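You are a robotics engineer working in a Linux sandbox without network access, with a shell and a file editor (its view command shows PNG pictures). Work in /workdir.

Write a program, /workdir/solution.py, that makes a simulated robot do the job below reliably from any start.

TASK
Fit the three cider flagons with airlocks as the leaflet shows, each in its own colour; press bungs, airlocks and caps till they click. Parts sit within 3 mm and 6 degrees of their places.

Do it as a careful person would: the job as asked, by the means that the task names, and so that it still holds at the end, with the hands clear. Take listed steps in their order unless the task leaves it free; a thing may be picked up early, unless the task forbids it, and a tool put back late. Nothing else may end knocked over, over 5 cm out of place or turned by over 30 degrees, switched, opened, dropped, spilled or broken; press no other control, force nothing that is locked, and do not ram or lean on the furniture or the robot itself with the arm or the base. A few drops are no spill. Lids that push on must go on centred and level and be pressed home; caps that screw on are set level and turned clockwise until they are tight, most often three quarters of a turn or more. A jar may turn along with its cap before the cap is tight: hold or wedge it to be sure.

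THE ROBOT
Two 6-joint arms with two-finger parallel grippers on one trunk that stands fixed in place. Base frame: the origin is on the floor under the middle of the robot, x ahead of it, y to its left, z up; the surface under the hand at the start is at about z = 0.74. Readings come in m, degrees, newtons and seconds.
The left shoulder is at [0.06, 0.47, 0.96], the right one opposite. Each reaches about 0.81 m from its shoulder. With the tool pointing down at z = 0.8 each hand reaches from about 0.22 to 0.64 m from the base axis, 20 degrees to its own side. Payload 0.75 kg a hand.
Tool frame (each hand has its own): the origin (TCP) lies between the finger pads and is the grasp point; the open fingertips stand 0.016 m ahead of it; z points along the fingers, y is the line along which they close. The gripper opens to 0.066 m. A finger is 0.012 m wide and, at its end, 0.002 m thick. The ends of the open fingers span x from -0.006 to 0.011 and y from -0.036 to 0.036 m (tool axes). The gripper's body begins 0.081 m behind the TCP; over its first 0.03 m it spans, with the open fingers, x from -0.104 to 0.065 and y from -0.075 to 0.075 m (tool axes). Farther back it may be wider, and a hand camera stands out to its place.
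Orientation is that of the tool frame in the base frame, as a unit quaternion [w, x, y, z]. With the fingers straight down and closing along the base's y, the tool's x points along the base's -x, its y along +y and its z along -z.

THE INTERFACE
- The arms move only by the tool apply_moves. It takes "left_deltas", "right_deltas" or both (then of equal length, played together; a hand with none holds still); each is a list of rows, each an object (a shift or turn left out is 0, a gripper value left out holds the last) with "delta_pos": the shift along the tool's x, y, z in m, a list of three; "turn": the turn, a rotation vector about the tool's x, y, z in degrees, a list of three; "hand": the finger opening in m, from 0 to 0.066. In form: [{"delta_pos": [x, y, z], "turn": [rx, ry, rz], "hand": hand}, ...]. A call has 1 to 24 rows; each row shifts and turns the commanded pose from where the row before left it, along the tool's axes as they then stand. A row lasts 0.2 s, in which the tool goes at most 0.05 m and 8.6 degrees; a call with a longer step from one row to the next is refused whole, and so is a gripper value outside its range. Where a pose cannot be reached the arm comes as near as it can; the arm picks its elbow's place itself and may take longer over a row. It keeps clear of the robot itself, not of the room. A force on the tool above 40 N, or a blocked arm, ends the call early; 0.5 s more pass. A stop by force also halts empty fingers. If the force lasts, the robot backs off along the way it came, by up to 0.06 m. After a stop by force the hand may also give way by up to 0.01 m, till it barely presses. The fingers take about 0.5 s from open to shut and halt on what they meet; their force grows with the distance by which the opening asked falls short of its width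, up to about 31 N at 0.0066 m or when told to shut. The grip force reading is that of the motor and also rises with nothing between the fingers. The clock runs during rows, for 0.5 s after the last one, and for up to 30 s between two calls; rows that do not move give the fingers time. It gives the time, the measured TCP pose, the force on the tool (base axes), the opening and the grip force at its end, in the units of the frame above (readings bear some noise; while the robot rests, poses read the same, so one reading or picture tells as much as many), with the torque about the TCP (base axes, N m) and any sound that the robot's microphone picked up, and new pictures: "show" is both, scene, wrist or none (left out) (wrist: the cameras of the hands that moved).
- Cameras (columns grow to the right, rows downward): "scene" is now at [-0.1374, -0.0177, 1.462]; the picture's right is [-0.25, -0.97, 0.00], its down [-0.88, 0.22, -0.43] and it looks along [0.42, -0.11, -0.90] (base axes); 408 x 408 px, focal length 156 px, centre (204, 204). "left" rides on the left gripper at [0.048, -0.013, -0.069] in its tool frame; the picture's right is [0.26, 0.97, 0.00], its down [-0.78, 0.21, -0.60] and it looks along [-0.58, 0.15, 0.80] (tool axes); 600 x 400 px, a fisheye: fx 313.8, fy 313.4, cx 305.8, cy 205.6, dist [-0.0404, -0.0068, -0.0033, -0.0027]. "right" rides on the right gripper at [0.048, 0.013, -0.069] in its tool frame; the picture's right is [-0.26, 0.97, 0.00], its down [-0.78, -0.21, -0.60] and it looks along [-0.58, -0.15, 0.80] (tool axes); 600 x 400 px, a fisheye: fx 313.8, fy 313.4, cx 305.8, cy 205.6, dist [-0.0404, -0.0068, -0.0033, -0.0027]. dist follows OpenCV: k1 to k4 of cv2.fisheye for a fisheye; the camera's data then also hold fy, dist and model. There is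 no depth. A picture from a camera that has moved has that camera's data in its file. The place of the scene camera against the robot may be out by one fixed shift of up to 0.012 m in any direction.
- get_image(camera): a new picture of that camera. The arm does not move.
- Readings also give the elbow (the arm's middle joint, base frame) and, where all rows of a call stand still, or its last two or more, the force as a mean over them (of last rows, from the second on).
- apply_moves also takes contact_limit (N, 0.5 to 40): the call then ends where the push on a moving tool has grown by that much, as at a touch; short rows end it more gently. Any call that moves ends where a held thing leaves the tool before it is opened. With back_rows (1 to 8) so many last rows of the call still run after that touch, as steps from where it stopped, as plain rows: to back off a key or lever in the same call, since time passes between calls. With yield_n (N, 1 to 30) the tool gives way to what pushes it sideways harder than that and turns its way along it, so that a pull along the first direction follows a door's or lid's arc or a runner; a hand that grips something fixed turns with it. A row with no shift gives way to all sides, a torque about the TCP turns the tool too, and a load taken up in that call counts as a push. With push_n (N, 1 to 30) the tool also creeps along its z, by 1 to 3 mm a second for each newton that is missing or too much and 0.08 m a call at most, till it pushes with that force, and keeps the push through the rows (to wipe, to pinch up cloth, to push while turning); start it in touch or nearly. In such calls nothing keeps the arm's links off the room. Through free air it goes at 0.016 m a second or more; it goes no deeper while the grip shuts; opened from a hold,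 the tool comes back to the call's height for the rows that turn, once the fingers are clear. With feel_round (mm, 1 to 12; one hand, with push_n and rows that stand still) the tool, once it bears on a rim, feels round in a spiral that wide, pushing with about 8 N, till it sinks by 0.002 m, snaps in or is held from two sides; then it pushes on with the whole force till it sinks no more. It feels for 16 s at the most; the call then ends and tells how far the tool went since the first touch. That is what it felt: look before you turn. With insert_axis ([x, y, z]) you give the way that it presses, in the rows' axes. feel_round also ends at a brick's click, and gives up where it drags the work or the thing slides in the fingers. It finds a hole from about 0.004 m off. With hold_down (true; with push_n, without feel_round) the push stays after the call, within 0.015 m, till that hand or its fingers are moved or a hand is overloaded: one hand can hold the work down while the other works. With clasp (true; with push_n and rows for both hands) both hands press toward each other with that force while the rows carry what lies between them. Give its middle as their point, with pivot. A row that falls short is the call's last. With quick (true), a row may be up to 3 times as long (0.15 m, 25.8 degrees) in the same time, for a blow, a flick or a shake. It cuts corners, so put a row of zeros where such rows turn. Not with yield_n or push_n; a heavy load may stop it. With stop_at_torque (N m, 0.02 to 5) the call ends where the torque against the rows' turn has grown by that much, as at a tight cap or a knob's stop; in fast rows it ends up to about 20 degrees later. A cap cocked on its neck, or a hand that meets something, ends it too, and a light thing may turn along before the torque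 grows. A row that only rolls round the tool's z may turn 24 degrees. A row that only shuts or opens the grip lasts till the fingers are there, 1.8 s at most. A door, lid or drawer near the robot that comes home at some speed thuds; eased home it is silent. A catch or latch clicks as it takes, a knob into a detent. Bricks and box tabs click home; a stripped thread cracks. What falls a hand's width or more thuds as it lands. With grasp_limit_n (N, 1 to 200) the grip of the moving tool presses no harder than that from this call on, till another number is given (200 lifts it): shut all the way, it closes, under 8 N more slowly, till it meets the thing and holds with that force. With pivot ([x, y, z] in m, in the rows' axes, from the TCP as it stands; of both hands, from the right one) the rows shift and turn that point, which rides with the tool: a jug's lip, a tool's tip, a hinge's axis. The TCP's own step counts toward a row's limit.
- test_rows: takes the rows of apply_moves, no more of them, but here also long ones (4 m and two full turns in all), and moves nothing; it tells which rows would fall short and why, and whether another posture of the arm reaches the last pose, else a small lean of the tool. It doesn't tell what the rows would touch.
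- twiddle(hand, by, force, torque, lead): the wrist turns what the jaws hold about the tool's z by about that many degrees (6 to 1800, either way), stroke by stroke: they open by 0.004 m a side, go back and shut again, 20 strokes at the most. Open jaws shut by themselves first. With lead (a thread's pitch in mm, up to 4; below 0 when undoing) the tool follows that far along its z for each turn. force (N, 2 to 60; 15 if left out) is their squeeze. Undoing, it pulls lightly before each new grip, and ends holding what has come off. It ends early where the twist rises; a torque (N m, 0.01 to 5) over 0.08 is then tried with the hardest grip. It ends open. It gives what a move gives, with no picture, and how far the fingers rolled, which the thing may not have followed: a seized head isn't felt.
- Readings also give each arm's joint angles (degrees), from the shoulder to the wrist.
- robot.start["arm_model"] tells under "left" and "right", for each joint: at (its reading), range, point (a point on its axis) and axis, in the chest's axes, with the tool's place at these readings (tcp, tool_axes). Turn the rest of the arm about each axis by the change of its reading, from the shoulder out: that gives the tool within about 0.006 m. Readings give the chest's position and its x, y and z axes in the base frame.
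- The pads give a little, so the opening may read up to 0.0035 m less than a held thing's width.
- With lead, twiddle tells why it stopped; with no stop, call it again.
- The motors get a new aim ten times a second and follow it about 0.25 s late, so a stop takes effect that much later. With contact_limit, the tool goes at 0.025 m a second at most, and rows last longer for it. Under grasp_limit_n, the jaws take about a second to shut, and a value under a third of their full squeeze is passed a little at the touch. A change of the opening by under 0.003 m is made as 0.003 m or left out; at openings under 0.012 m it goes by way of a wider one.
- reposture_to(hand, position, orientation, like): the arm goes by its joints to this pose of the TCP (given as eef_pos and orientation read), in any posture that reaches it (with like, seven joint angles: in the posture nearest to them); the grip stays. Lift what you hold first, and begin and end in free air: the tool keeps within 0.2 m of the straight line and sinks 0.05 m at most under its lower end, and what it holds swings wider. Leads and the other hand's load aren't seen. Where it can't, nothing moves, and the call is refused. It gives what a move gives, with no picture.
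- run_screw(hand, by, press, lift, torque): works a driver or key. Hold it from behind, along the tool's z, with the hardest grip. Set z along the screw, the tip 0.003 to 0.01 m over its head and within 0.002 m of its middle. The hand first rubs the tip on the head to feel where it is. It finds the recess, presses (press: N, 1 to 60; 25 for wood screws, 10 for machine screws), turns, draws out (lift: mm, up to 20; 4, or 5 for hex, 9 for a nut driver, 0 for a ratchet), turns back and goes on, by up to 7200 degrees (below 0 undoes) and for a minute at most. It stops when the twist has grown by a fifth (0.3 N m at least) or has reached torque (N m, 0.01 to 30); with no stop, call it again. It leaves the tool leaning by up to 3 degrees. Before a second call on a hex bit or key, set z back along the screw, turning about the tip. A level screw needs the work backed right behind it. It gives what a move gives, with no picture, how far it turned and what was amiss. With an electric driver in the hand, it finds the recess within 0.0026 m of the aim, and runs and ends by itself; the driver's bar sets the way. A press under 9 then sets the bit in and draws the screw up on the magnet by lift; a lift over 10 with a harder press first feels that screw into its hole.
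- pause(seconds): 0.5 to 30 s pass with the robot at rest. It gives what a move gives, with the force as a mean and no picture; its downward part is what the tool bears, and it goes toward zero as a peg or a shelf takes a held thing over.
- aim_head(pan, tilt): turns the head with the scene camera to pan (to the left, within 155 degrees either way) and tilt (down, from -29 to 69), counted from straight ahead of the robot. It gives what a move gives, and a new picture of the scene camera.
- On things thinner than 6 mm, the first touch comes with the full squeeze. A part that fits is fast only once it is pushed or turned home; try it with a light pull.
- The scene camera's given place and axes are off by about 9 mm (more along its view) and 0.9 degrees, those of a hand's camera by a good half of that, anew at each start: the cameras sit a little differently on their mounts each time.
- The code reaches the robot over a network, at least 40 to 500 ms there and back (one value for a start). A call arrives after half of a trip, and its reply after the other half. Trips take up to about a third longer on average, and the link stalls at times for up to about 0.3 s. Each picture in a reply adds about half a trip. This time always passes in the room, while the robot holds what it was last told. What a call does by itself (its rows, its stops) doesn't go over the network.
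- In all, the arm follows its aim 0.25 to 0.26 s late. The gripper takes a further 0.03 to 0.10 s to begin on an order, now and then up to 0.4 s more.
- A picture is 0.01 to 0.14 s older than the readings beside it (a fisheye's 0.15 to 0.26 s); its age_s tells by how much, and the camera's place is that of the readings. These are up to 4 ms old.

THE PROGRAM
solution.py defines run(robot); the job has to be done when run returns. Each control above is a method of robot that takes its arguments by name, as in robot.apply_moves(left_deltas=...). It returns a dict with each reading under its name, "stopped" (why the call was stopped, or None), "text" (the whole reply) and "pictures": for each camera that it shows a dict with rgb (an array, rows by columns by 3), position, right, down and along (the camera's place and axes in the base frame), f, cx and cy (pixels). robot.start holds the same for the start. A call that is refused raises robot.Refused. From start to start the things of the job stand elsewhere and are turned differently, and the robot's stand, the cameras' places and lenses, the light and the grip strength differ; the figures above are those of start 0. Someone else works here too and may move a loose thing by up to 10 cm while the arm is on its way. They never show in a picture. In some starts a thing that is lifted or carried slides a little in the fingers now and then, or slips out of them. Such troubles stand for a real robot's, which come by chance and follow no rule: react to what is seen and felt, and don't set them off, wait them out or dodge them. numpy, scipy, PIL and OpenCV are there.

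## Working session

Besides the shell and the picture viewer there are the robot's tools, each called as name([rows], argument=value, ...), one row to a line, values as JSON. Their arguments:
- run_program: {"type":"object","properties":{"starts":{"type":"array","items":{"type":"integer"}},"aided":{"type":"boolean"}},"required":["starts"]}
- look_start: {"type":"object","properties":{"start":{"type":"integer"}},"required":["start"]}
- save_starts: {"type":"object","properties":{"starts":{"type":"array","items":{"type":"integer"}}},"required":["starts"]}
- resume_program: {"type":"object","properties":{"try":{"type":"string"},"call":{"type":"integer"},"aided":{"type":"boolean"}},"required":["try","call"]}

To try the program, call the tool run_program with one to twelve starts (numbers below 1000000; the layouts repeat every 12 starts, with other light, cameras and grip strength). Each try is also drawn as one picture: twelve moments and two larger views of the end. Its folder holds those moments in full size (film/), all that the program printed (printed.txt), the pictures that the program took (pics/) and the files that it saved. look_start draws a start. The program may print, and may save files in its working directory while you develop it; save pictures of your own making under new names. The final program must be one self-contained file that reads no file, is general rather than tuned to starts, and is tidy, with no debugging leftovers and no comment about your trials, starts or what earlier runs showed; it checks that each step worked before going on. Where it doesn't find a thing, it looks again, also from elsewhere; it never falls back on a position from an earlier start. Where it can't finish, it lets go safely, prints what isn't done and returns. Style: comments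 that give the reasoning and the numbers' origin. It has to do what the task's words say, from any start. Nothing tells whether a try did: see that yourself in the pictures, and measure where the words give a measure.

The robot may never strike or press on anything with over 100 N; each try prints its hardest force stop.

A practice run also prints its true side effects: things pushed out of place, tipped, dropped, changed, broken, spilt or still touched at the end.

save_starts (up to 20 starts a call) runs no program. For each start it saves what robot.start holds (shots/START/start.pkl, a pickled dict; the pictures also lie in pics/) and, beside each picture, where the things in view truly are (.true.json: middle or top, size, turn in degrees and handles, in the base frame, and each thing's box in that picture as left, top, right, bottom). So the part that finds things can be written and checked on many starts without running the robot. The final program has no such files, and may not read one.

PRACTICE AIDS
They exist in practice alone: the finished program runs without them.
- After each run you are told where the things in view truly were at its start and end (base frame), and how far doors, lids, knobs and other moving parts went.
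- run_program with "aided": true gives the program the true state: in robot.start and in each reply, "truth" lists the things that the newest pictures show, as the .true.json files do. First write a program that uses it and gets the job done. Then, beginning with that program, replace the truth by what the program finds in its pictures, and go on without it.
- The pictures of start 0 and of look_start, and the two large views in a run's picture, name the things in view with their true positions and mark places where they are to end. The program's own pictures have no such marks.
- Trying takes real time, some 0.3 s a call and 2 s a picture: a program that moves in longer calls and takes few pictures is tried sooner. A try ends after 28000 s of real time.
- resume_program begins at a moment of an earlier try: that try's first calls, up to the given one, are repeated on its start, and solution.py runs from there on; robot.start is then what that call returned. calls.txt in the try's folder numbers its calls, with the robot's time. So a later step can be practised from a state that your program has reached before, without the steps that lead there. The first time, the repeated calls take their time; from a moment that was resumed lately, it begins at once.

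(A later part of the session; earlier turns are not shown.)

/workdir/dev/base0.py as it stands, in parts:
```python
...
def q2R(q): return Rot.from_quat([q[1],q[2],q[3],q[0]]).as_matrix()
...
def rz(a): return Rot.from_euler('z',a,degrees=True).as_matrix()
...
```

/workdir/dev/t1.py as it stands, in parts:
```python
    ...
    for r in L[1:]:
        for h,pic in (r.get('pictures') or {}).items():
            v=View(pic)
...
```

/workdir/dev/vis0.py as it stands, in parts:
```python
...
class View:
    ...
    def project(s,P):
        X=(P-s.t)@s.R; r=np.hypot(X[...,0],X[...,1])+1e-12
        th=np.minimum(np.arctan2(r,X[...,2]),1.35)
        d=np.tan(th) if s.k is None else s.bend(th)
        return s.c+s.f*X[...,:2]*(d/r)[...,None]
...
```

View /workdir/v/a.png

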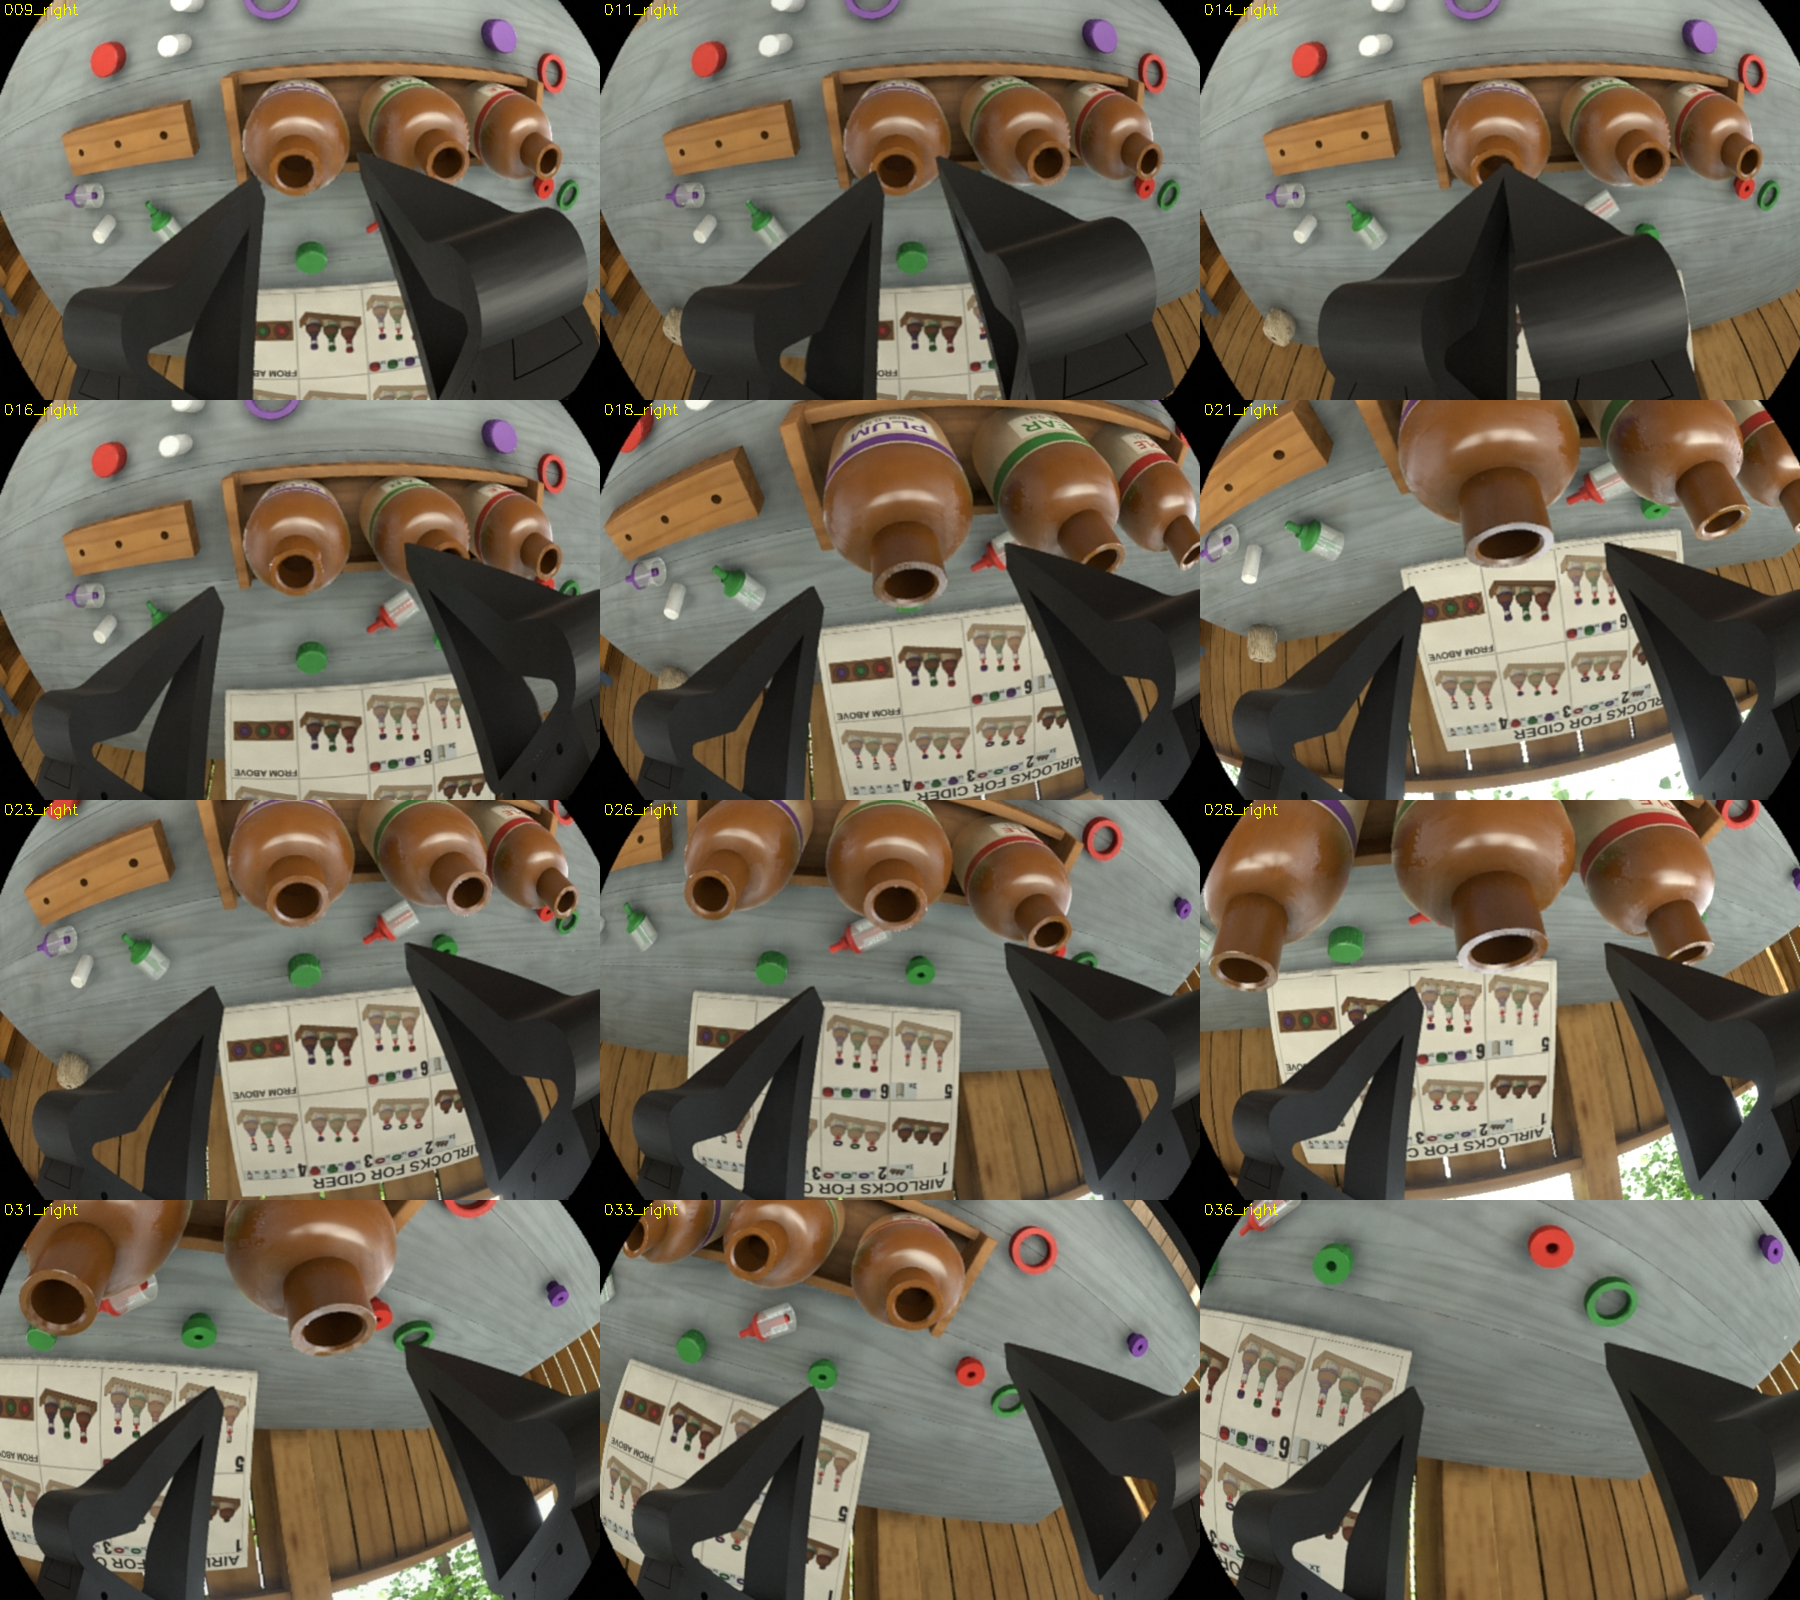

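View /workdir/v/b.png

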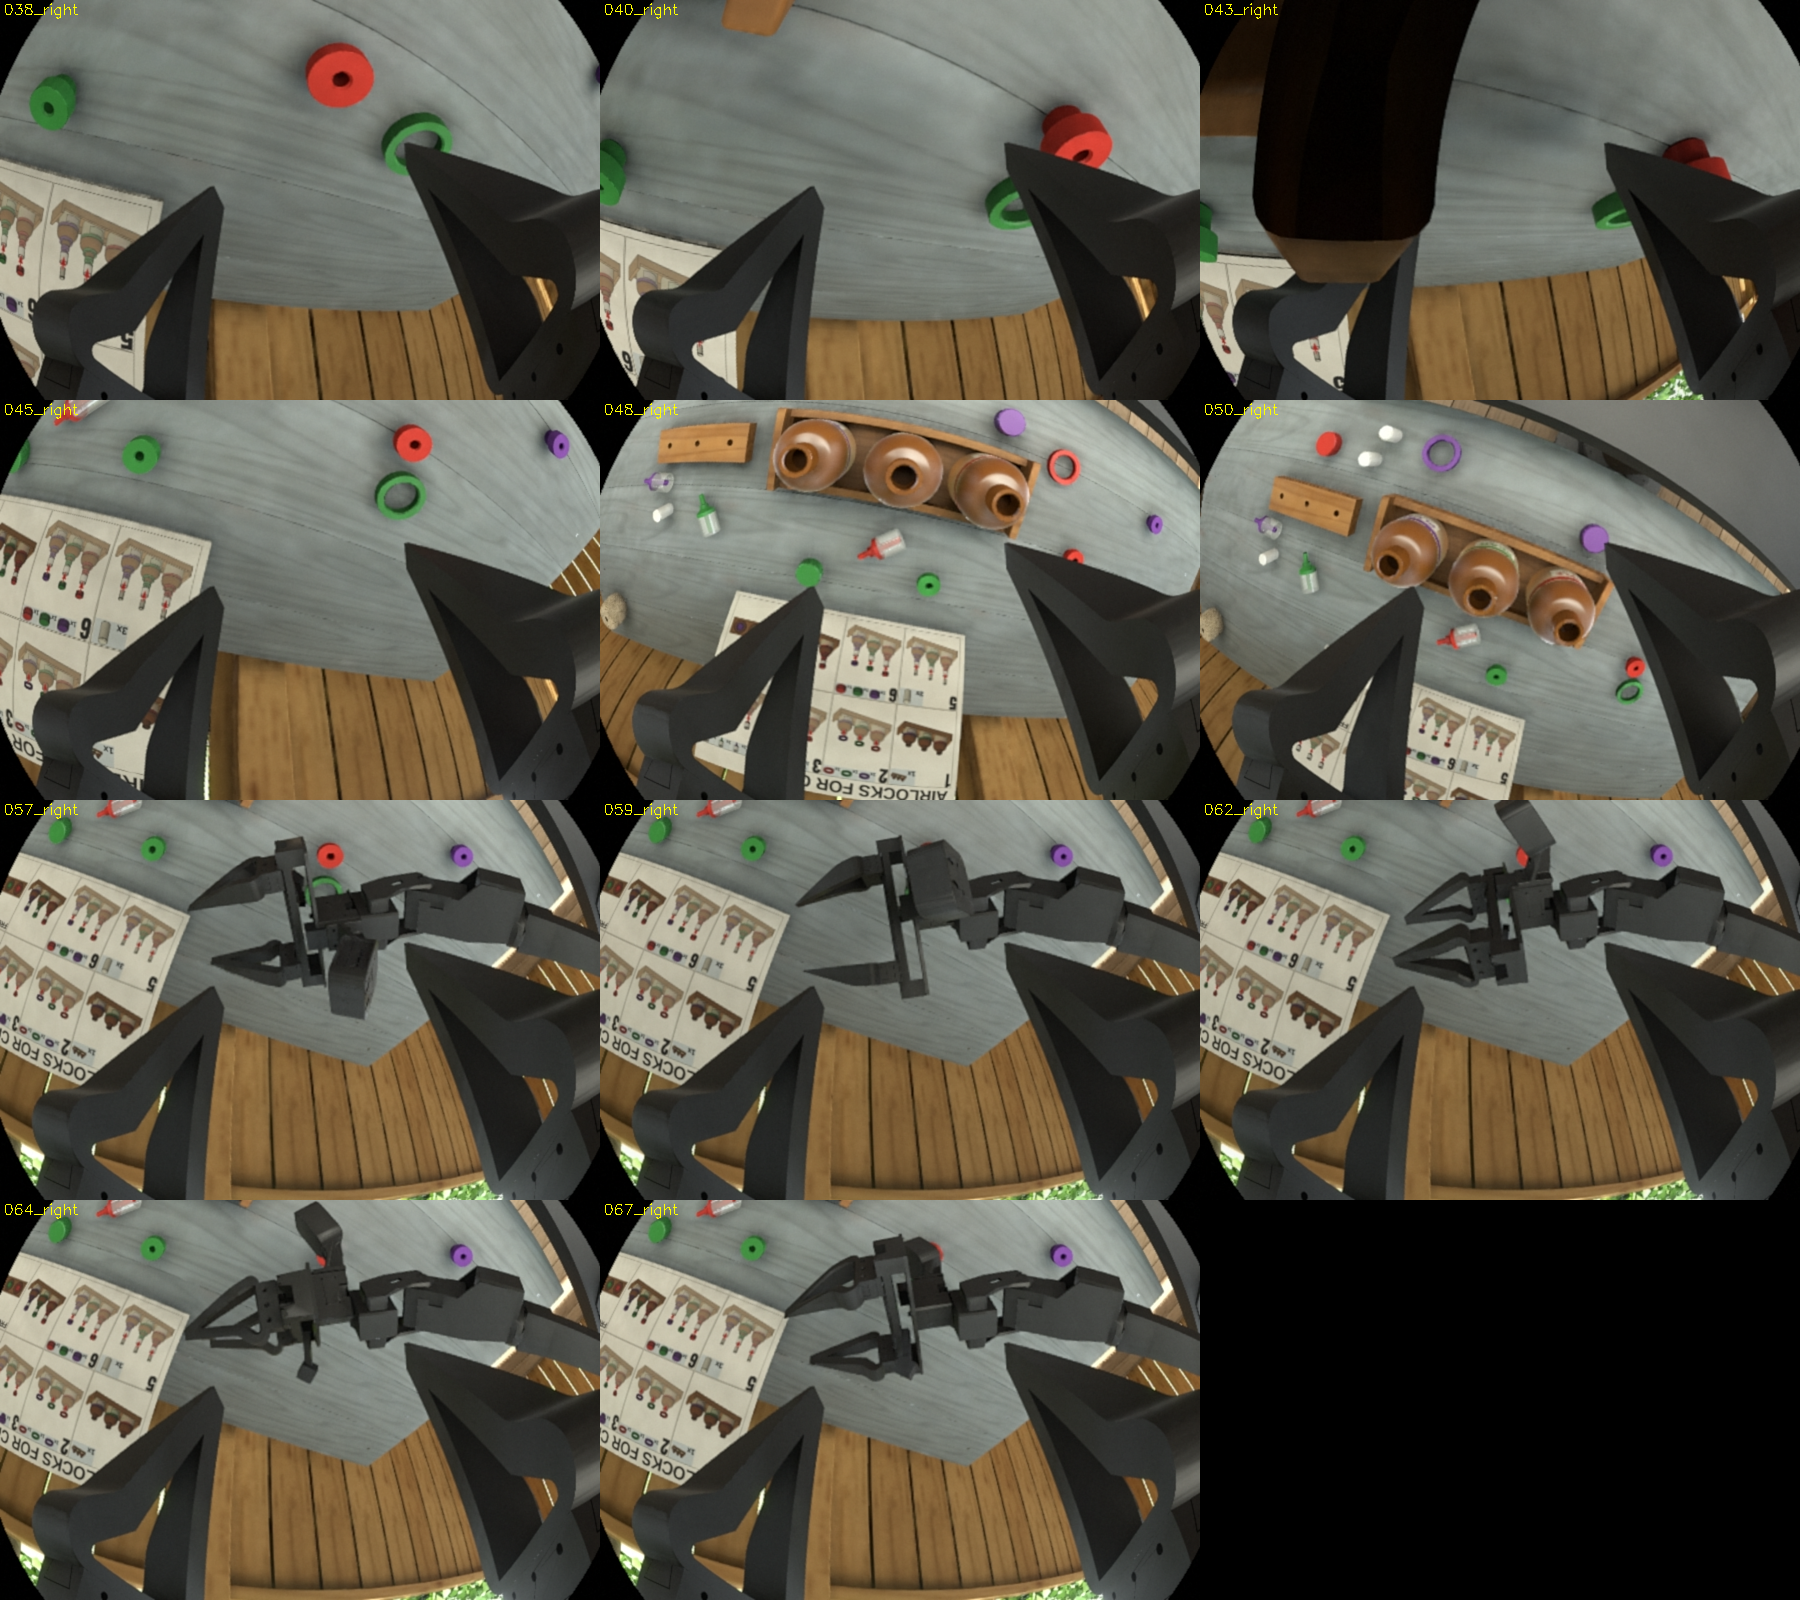

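```bash
cd /workdir; cat > dev/t2.py <<'EOF'
import sys,pickle; sys.path.insert(0,'dev')
from vis0 import *
from base0 import *
L=pickle.load(open('runs/007_start12/log.pkl','rb'))
items=[];last=None
for r in L:
    if 'clock' in r: last=r
    if r.get('pictures') and 'right' in r['pictures']: items.append((last,r['pictures']['right']))
items=items[-5:]
# voxel carving of the dark gripper
g=np.mgrid[-120:90:2,-90:91:2,-260:30:2].reshape(3,-1).T*0.001
def masks():
    for r,pic in items:
        v=View(pic); m=((v.val<0.40)&(v.sat<0.22)).astype(np.float32); m=cv2.morphologyEx(m,cv2.MORPH_CLOSE,np.ones((3,3)))
        yield r,v,m
M=list(masks())
from scipy.optimize import minimize
tips=np.array([[0,s*0.034,0.016] for s in (-1,1)])
ims=[]
obs={0:[(189,109),(212,160)],1:[(197,105),(204,171)],2:[(205,118),(193,160)],3:[(186,135),(211,143)],4:[(186,114),(211,161)]}
def pose(r,x):
    p=np.array(r['left_eef_pos']);R=q2R(r['left_orientation']); return p+x[:3],Rot.from_rotvec(x[3:6]).as_matrix()@R@rz(x[6]*57.3)
from scipy.optimize import least_squares
def res(x):
    o=[]
    for i,(r,v,m) in enumerate(M):
        p,R=pose(r,x); u=v.project(tips@R.T+p); a=np.array(obs[i]); o.append(min((u-a).ravel(),(u[::-1]-a).ravel(),key=lambda e:np.abs(e).sum()))
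    return np.r_[np.concatenate(o),x[:3]/0.01,x[3:]/0.03]
x=least_squares(res,np.zeros(7)).x; print(x,res(x).round(1))
occ=np.ones(len(g),bool)
for r,v,m in M:
    p,R=pose(r,x); u=v.project(g@R.T+p); md=cv2.dilate(m,np.ones((3,3)))
    occ&=md[np.clip(u[:,1].round().astype(int),0,399),np.clip(u[:,0].round().astype(int),0,599)]>0
O=occ.reshape(105,91,145)
def show(a,o0,o1):
    im=cv2.resize((np.clip(a/20,0,1)*155+100*(a>0)).astype(np.uint8),None,fx=6,fy=6,interpolation=0); im=cv2.cvtColor(im,8)
    for k in range(-260,100,20):
        X=int((k-o1)*3+3); Y=int((k-o0)*3+3)
        cv2.line(im,(X,0),(X,2000),(0,90,0)); cv2.line(im,(0,Y),(2000,Y),(0,90,0)); cv2.putText(im,str(k),(X,12),0,0.4,(0,255,255)); cv2.putText(im,str(k),(0,Y),0,0.4,(0,255,255))
    return im
cv2.imwrite('v/a.png',np.vstack([show(O.sum(1),-120,-260),show(O.sum(0),-90,-260)]))
EOF
python3 dev/t2.py
```

```text
[ 0.0091  0.0116  0.0087 -0.018  -0.0205 -0.0353  0.0043] [-0.2  2.5 -0.2  3.6  0.1  0.7  0.4  0.6  0.8  0.7  0.1  0.3 -0.9 -2.  -0.1 -2.2 -0.  -1.   0.  -3.4  0.9  1.2  0.9 -0.6 -0.7 -1.2  0.1]
```

View /workdir/v/a.png

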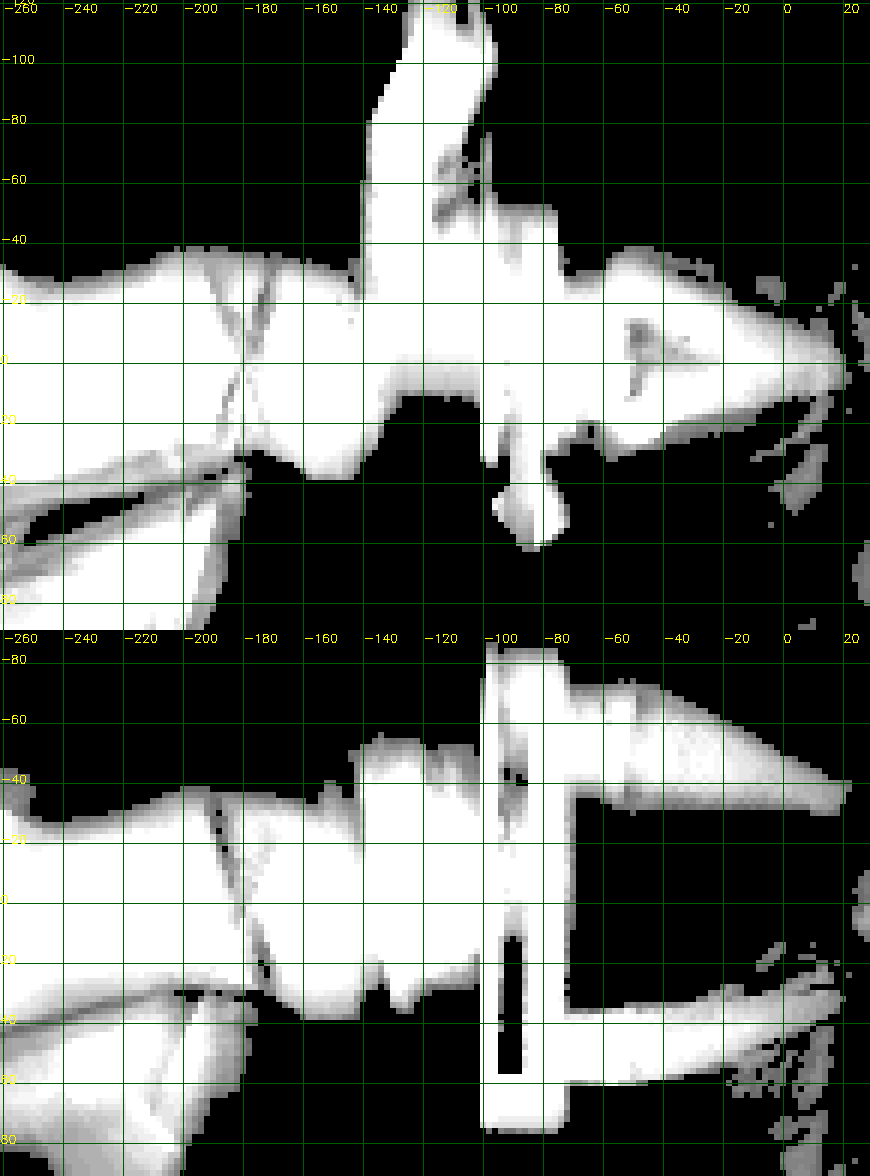

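```bash
cd /workdir; ls; ls dev runs; cat dev/base0.py; cat dev/vis0.py
```

```text
dev
pics
runs
shots
solution.py
start0
v
dev:
base0.py
sheet.py
t1.py
t2.py
vis0.py

runs:
002_start0
003_start0
004_start0
005_start0
006_start0
007_start12
import numpy as np, cv2, pickle, time
from scipy.spatial.transform import Rotation as Rot
np.set_printoptions(precision=4, suppress=True, linewidth=160)
def q2R(q): return Rot.from_quat([q[1],q[2],q[3],q[0]]).as_matrix()
def R2q(R):
    q=Rot.from_matrix(R).as_quat(); return [float(q[3]),float(q[0]),float(q[1]),float(q[2])]
DOWN=np.diag([-1.,1.,-1.])
def rz(a): return Rot.from_euler('z',a,degrees=True).as_matrix()
def ry(a): return Rot.from_euler('y',a,degrees=True).as_matrix()
def rx(a): return Rot.from_euler('x',a,degrees=True).as_matrix()
def ori(yaw=0,pitch=0,roll=0): return rz(yaw)@ry(-pitch)@DOWN@rz(roll)
class B:
    def __init__(s,robot):
        s.r=robot; s.last=robot.start; s.log=[robot.start]
    def pose(s,h): return np.array(s.last[h+'_eef_pos']),q2R(s.last[h+'_orientation'])
    def call(s,name,**k):
        r=getattr(s.r,name)(**k); r['_call']=(name,k); s.log.append(r)
        if 'clock' in r: s.last=r
        return r
    def rows(s,p0,R0,p1,R1,step=0.03,turn=7):
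        rv=Rot.from_matrix(R0.T@R1).as_rotvec()
        n=int(max(1,np.ceil(np.linalg.norm(p1-p0)/step),np.ceil(np.degrees(np.linalg.norm(rv))/turn)))
        out=[]
        for i in range(n):
            Ri=R0@Rot.from_rotvec(rv*i/n).as_matrix()
            out.append({'delta_pos':[float(x) for x in Ri.T@(p1-p0)/n],'turn':[float(x) for x in np.degrees(rv)/n]})
        return out
    def go(s,h,p,R,show=None,**k):
        p0,R0=s.pose(h); rows=s.rows(p0,R0,np.array(p,float),R)
        for i in range(0,len(rows),24):
            kk=dict(k); kk[h+'_deltas']=rows[i:i+24]
            if show and i+24>=len(rows): kk['show']=show
            r=s.call('apply_moves',**kk)
        p1,R1=s.pose(h)
        print(h,'go',np.array(p),'err mm',(p1-p)*1000,'deg',Rot.from_matrix(R1@R.T).as_rotvec(degrees=True).round(2),r['stopped'],r[h+'_ft_force'],r['clock'])
        return r
    def save(s): pickle.dump(s.log,open('log.pkl','wb'))
SH={'left':np.array([0.06,0.47,0.96]),'right':np.array([0.06,-0.47,0.96])}
def readq(r,h):
    q=r[h+'_joint angles']; s=1 if h=='right' else -1
    return np.array([s*q[0],q[1],q[3],s*q[4],q[5],s*q[6]])
def fk(h,a):
    R=rz(a[0])@ry(a[1]); e=SH[h]+R@[0.06,0,0.3]
    R=R@ry(a[2]-90); w=e+R@[0.3,0,0]
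    R=R@rx(a[3])@ry(a[4])@rx(a[5])
    return w+R@[0.1997,0,0],R@ry(90)
def radial(h,p): d=np.array(p)-SH[h]; return np.degrees(np.arctan2(d[1],d[0]))
def ik(h,p,R,sgn=1):
    w=np.array(p)-0.1997*R[:,2]-SH[h]; a1=np.degrees(np.arctan2(w[1],w[0])); r=np.hypot(w[0],w[1]); d=np.linalg.norm(w)
    L1=np.hypot(.06,.3); L2=.3; dl=np.degrees(np.arctan2(.06,.3))
    e1=np.degrees(np.arctan2(w[2],r)+np.arccos((L1**2+d*d-L2**2)/(2*L1*d)))
    bend=180-np.degrees(np.arccos((L1**2+L2**2-d*d)/(2*L1*L2)))
    a2=90-e1-dl; a3=bend+dl
    M=(rz(a1)@ry(a2+a3-90)).T@R@ry(-90)
    a5=sgn*np.degrees(np.arccos(M[0,0])); a4=np.degrees(np.arctan2(sgn*M[1,0],-sgn*M[2,0])); a6=np.degrees(np.arctan2(sgn*M[0,1],sgn*M[0,2]))
    return np.array([a1,a2,a3,a4,a5,a6])
def seven(h,a):
    s=1 if h=='right' else -1
    return [float(x) for x in (s*a[0],a[1],0,a[2],s*a[3],a[4],s*a[5])]
class C(B):
    def __init__(s,robot):
        B.__init__(s,robot); s.cmd={}
    def repost(s,h,a):
        p,R=fk(h,a)
        r=s.call('reposture_to',hand=h,position=[float(x) for x in p],orientation=R2q(R),like=seven(h,a)); s.cmd[h]=np.array(a,float); r['_cmd']={k:v.copy() for k,v in s.cmd.items()}
        return r
    def jmove(s,h,qs,hold=0,**k):
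        rows=[]; a=s.cmd[h]
        for q in qs:
            p0,R0=fk(h,a); p1,R1=fk(h,q)
            rows.append({'delta_pos':[float(x) for x in R0.T@(p1-p0)],'turn':[float(x) for x in Rot.from_matrix(R0.T@R1).as_rotvec(degrees=True)]}); a=np.array(q,float)
        rows+=[{}]*hold
        k[h+'_deltas']=rows; r=s.call('apply_moves',**k); s.cmd[h]=a; r['_cmd']={k:v.copy() for k,v in s.cmd.items()}
        return r
    def rep(s,h,tag=''):
        r=s.last; q=readq(r,h); p,R=s.pose(h)
        print(tag,'t',r['clock'],'q-cmd',(q-s.cmd[h]).round(2),'dp',((p-fk(h,s.cmd[h])[0])*1000).round(1),r.get(h+'_mean force',r[h+'_ft_force']),r[h+'_wrist_torque'],r['stopped'] or '')
class D(C):
    def to(b,h,p,R,pic=None,sgn=1,lin=False):
        a=ik(h,p,R,sgn); a0=b.cmd[h]
        assert np.isfinite(a).all(),(p,)
        p0,R0=fk(h,a0)
        n=int(max(2,np.abs(a-a0).max()/5,np.linalg.norm(np.array(p)-p0)/0.025)+1)
        qs=[a0+(a-a0)*(i+1)/n for i in range(n)]
        for i in range(0,n,20): b.jmove(h,qs[i:i+20],2)
        b.rep(h,str(a.round(0)))
        if pic: b.call('get_image',camera=pic)
    def width(b,h,w,**k):
        return b.call('apply_moves',**{h+'_deltas':[{'hand':w},{},{}]},**k)
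import numpy as np, cv2
from scipy.spatial.transform import Rotation as Rot
MM=0.001
def unit(v): return v/np.linalg.norm(v,axis=-1,keepdims=True)
def frame_of(axis):
    a=unit(np.asarray(axis,float)); h=np.array([1.,0,0]) if abs(a[0])<0.8 else np.array([0,1.,0])
    x=unit(h-a*(h@a)); return np.column_stack([x,np.cross(a,x),a])
def ramp(x,a,b): return np.clip((x-a)/(b-a),0,1)
class View:
    def __init__(s,pic):
        s.rgb=pic['rgb'].astype(np.float32)/255
        R=np.array([pic['right'],pic['down'],pic['along']],float).T
        s.R=Rot.from_matrix(R).as_matrix(); s.t=np.array(pic['position'],float)
        s.f=np.array([pic['f'],pic.get('fy',pic['f'])]); s.c=np.array([pic['cx'],pic['cy']]); s.k=pic.get('dist')
        s.smooth=cv2.GaussianBlur(s.rgb,(0,0),0.6)
        hsv=cv2.cvtColor(cv2.GaussianBlur(s.rgb,(0,0),0.8),cv2.COLOR_RGB2HSV); h,sat,val=hsv[...,0],hsv[...,1],hsv[...,2]
        def band(mid,full,none): return ramp(np.abs((h-mid+180)%360-180),none,full)
        lit=ramp(val*sat,0.025,0.05)
        s.m={'red':band(-2,11,17)*ramp(sat,0.25,0.42)*lit,'green':band(125,25,40)*ramp(sat,0.17,0.3)*lit,
             'purple':band(277,22,35)*ramp(sat,0.17,0.3)*lit,'brown':band(26,12,20)*ramp(sat,0.2,0.35)}
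        s.val=val; s.sat=sat
    def bend(s,th):
        q=th*th; k=s.k; return th*(1+q*(k[0]+q*(k[1]+q*(k[2]+q*k[3]))))
    def project(s,P):
        X=(P-s.t)@s.R; r=np.hypot(X[...,0],X[...,1])+1e-12
        th=np.minimum(np.arctan2(r,X[...,2]),1.35)
        d=np.tan(th) if s.k is None else s.bend(th)
        return s.c+s.f*X[...,:2]*(d/r)[...,None]
    def rays(s,uv):
        x=(np.asarray(uv,float)-s.c)/s.f; d=np.linalg.norm(x,axis=-1)+1e-12
        if s.k is None: th=np.arctan(d)
        else:
            th=d.copy()
            for _ in range(8): th=np.minimum(th*d/s.bend(th),1.35)
        return np.concatenate([x*(np.sin(th)/d)[...,None],np.cos(th)[...,None]],-1)@s.R.T
    def sample(s,im,uv):
        uv=uv.astype(np.float32); return cv2.remap(im,uv[...,0],uv[...,1],cv2.INTER_LINEAR,borderMode=cv2.BORDER_REPLICATE)
    def inside(s,uv,m=3):
        h,w=s.val.shape
        return (uv[...,0]>m)&(uv[...,0]<w-1-m)&(uv[...,1]>m)&(uv[...,1]<h-1-m)&(np.linalg.norm((uv-s.c)/s.f,axis=-1)<0.96)
class Solid:
    def __init__(s,profile,creases=()):
        s.v=np.array(profile,float)*MM; s.creases=creases
        s.a,s.b=s.v,np.roll(s.v,-1,0); d=s.b-s.a
        s.n=unit(np.c_[d[:,1],-d[:,0]]); s.real=(s.a[:,0]>0)|(s.b[:,0]>0)
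    def cast(s,eye,d):
        a,b,n=s.a[s.real],s.b[s.real],s.n[s.real]
        flat=np.abs(n[:,0])<1e-6
        best=np.full(len(d),np.inf)
        dz=np.where(np.abs(d[:,2:])<1e-9,1e-9,d[:,2:])
        dd=(d[:,:2]**2).sum(1)[:,None]; ed=(d[:,:2]@eye[:2])[:,None]; ee=eye[:2]@eye[:2]
        if flat.any():
            t=(a[flat,1]-eye[2])/dz; r2=ee+2*t*ed+t*t*dd
            ok=(t>0)&((r2-a[flat,0]**2)*(r2-b[flat,0]**2)<=0)
            best=np.where(ok,t,np.inf).min(1)
        a,b=a[~flat],b[~flat]; k=(b[:,0]-a[:,0])/(b[:,1]-a[:,1]); r0=a[:,0]+k*(eye[2]-a[:,1])
        A=dd-(k*dz)**2; B=ed-r0*k*dz; disc=B*B-A*(ee-r0*r0); root=np.sqrt(np.maximum(disc,0)); A=np.where(np.abs(A)<1e-12,1e-12,A)
        for t in ((-B-root)/A,(-B+root)/A):
            z=eye[2]+t*dz; ok=(disc>0)&(t>0)&((z-a[:,1])*(z-b[:,1])<=0)
            best=np.minimum(best,np.where(ok,t,np.inf).min(1))
        return best
    def outline(s,eye,step):
        rho=max(np.hypot(eye[0],eye[1]),1e-6); phi0=np.arctan2(eye[1],eye[0]); out=[]
        for i,(r,z) in enumerate(s.v):
            if r<=0: continue
            n0,n1=s.n[i-1],s.n[i]; convex=n0[0]*n1[1]-n0[1]*n1[0]>0
            m=int(np.clip(2*np.pi*r/step,10,72)); ph=phi0+(np.arange(m)+.5)*2*np.pi/m
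            f0,f1=(n[0]*(rho*np.cos(ph-phi0)-r)+n[1]*(eye[2]-z)>0 for n in (n0,n1))
            rim=(f0!=f1)&convex; ph_keep=rim|(f0&f1&(i in s.creases)); ph=ph[ph_keep]; n=unit(n0+n1)
            out.append(np.c_[ph,np.tile([r,z,0,0,1,n[0],n[1]],(len(ph),1)),rim[ph_keep],np.full(len(ph),i),np.zeros(len(ph))])
        for i in np.flatnonzero(s.real&(np.abs(s.n[:,0])>1e-6)):
            a,b,n=s.a[i],s.b[i],s.n[i]; c=(a[0]-n[1]*(eye[2]-a[1])/n[0])/rho
            if abs(c)>=1 or n[0]<0: continue
            m=int(np.clip(np.linalg.norm(b-a)/step+.5,0,20))
            for sg in (-1,1):
                for u in (np.arange(m)+.5)/max(m,1):
                    out.append([[phi0+sg*np.arccos(c),*(a+u*(b-a)),*unit(b-a),0,*n,1,i,u]])
        o=np.concatenate(out); c,sn=np.cos(o[:,0]),np.sin(o[:,0])
        P=np.c_[o[:,1]*c,o[:,1]*sn,o[:,2]]; T=np.c_[o[:,3]*c-o[:,5]*sn,o[:,3]*sn+o[:,5]*c,o[:,4]]; N=np.c_[o[:,6]*c,o[:,6]*sn,o[:,7]]
        ray=P+N*0.15*MM-eye; dist=np.linalg.norm(ray,axis=1); hit=s.cast(eye,ray/dist[:,None])
        seen=hit>dist-0.3*MM
        return P[seen],T[seen],N[seen],((o[:,8]>0)&np.isinf(hit))[seen],o[seen][:,[0,9,10]]
def find_edges(view,uv,nrm,reach,gate=None):
    """gate: per-point membership image name or None"""
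    ks=np.arange(-reach-3,reach+3.01,0.5); line=uv[:,None]+ks[None,:,None]*nrm[:,None]
    col=view.sample(view.smooth,line)
    g=np.linalg.norm(col[:,2:]-col[:,:-2],axis=2)[:,5:-5]; k=ks[6:-6]
    score=g.copy()
    if gate is not None:
        im,use=gate; m=view.sample(im,line); gt=np.clip(m[:,2:-10]-m[:,10:-2],0,1)
        score=np.where(use[:,None],np.sqrt(g*0.05)*(gt>0.4)*gt,g)
    peak=np.zeros_like(g,bool); peak[:,1:-1]=(g[:,1:-1]>=g[:,:-2])&(g[:,1:-1]>=g[:,2:])
    score=score*peak*np.exp(-0.5*(k/(0.7*reach))**2)
    j=np.clip(score.argmax(1),1,len(k)-2); i=np.arange(len(uv))
    l,c,r=g[i,j-1],g[i,j],g[i,j+1]
    off=k[j]+0.25*(l-r)/np.minimum(l-2*c+r,-1e-6)
    ok=(score[i,j]>0)&(c>0.018)
    return np.where(ok,off,0),ok,c
def measure(view,solid,colour,pos,axis,reach,others=()):
    F=frame_of(axis); eye=F.T@(view.t-pos); dist=np.linalg.norm(eye)
    P,T,N,sil,tag=solid.outline(eye,2.5*dist/view.f[0])
    W=P@F.T+pos; uv=view.project(W); e=1e-4
    tan=unit(view.project(W+e*T@F.T)-uv+1e-12); nrm=np.c_[tan[:,1],-tan[:,0]]
    nrm*=np.where(((view.project(W+e*N@F.T)-uv)*nrm).sum(1)<0,-1,1)[:,None]
    keep=view.inside(uv)
    for so,p,a in others:
        G=frame_of(a); ray=W-view.t; d=np.linalg.norm(ray,axis=1)
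        keep&=so.cast(G.T@(view.t-p),ray/d[:,None]@G)>d-0.5*MM
    W,uv,nrm,sil,tag=W[keep],uv[keep],nrm[keep],sil[keep],tag[keep]
    if len(W)==0: return None
    off,ok,g=find_edges(view,uv,nrm,reach,(view.m[colour],sil) if colour in view.m else None)
    for sg in (-3,3):
        q=(uv+nrm*(off[:,None]+sg))[None]
        ok&=~((view.sample(view.val,q)[0]<0.27)&(view.sample(view.sat,q)[0]<0.3))
    G=np.stack([((view.project(W+e*np.eye(3)[k])-uv)*nrm).sum(1)/e for k in range(3)],1)
    return dict(W=W,uv=uv,nrm=nrm,sil=sil,tag=tag,off=off,ok=ok,g=g,G=G,F=F)
def fit(view,solid,colour,pos,axis,sp=0.02,sa=0.05,reaches=(12,8,5,3,2,2),others=()):
    p0=np.array(pos,float); a0=unit(np.array(axis,float)); pos=p0.copy(); axis=a0.copy()
    for reach in reaches:
        m=measure(view,solid,colour,pos,axis,reach,others)
        if m is None or m['ok'].sum()<8: return None
        F=m['F']; J=np.c_[m['G'],np.cross(m['W']-pos,m['G'])@F[:,:2]]
        pr=np.diag([sp**-2]*3+[sa**-2]*2); x0=np.r_[p0-pos,np.cross(axis,a0)@F[:,:2]]; x=np.zeros(5)
        for sc in (reach,reach/2,max(reach/4,0.5)):
            r=m['off']-J@x; w=m['ok']/(1+(r/sc)**2)**2*np.where(m['sil'],1,0.5)/0.7**2
            H=J.T@(J*w[:,None]); x=np.linalg.solve(H+pr,J.T@(w*m['off'])+pr@x0)
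        pos=pos+x[:3]; axis=Rot.from_rotvec(F[:,:2]@x[3:]).apply(axis)
    r=m['off']-J@x; good=m['ok']&(np.abs(r)<1)
    return dict(pos=pos,axis=axis,H=H,m=m,good=good,q=good[m['sil']].mean() if m['sil'].any() else 0,rms=np.sqrt(np.mean(r[good]**2)) if good.any() else 9,n=good.sum())
def draw(im,m,good=None,s=1,o=(0,0)):
    for i in range(len(m['uv'])):
        u=(m['uv'][i]-o+0.5)*s-0.5
        c=(0,255,255) if (m['ok'][i] if good is None else good[i]) else (255,0,0)
        if not m['sil'][i] and c[1]: c=(255,255,0)
        cv2.circle(im,tuple(int(round(x*16)) for x in u),16 if s>1.5 else 8,c,-1,cv2.LINE_AA,4)
```

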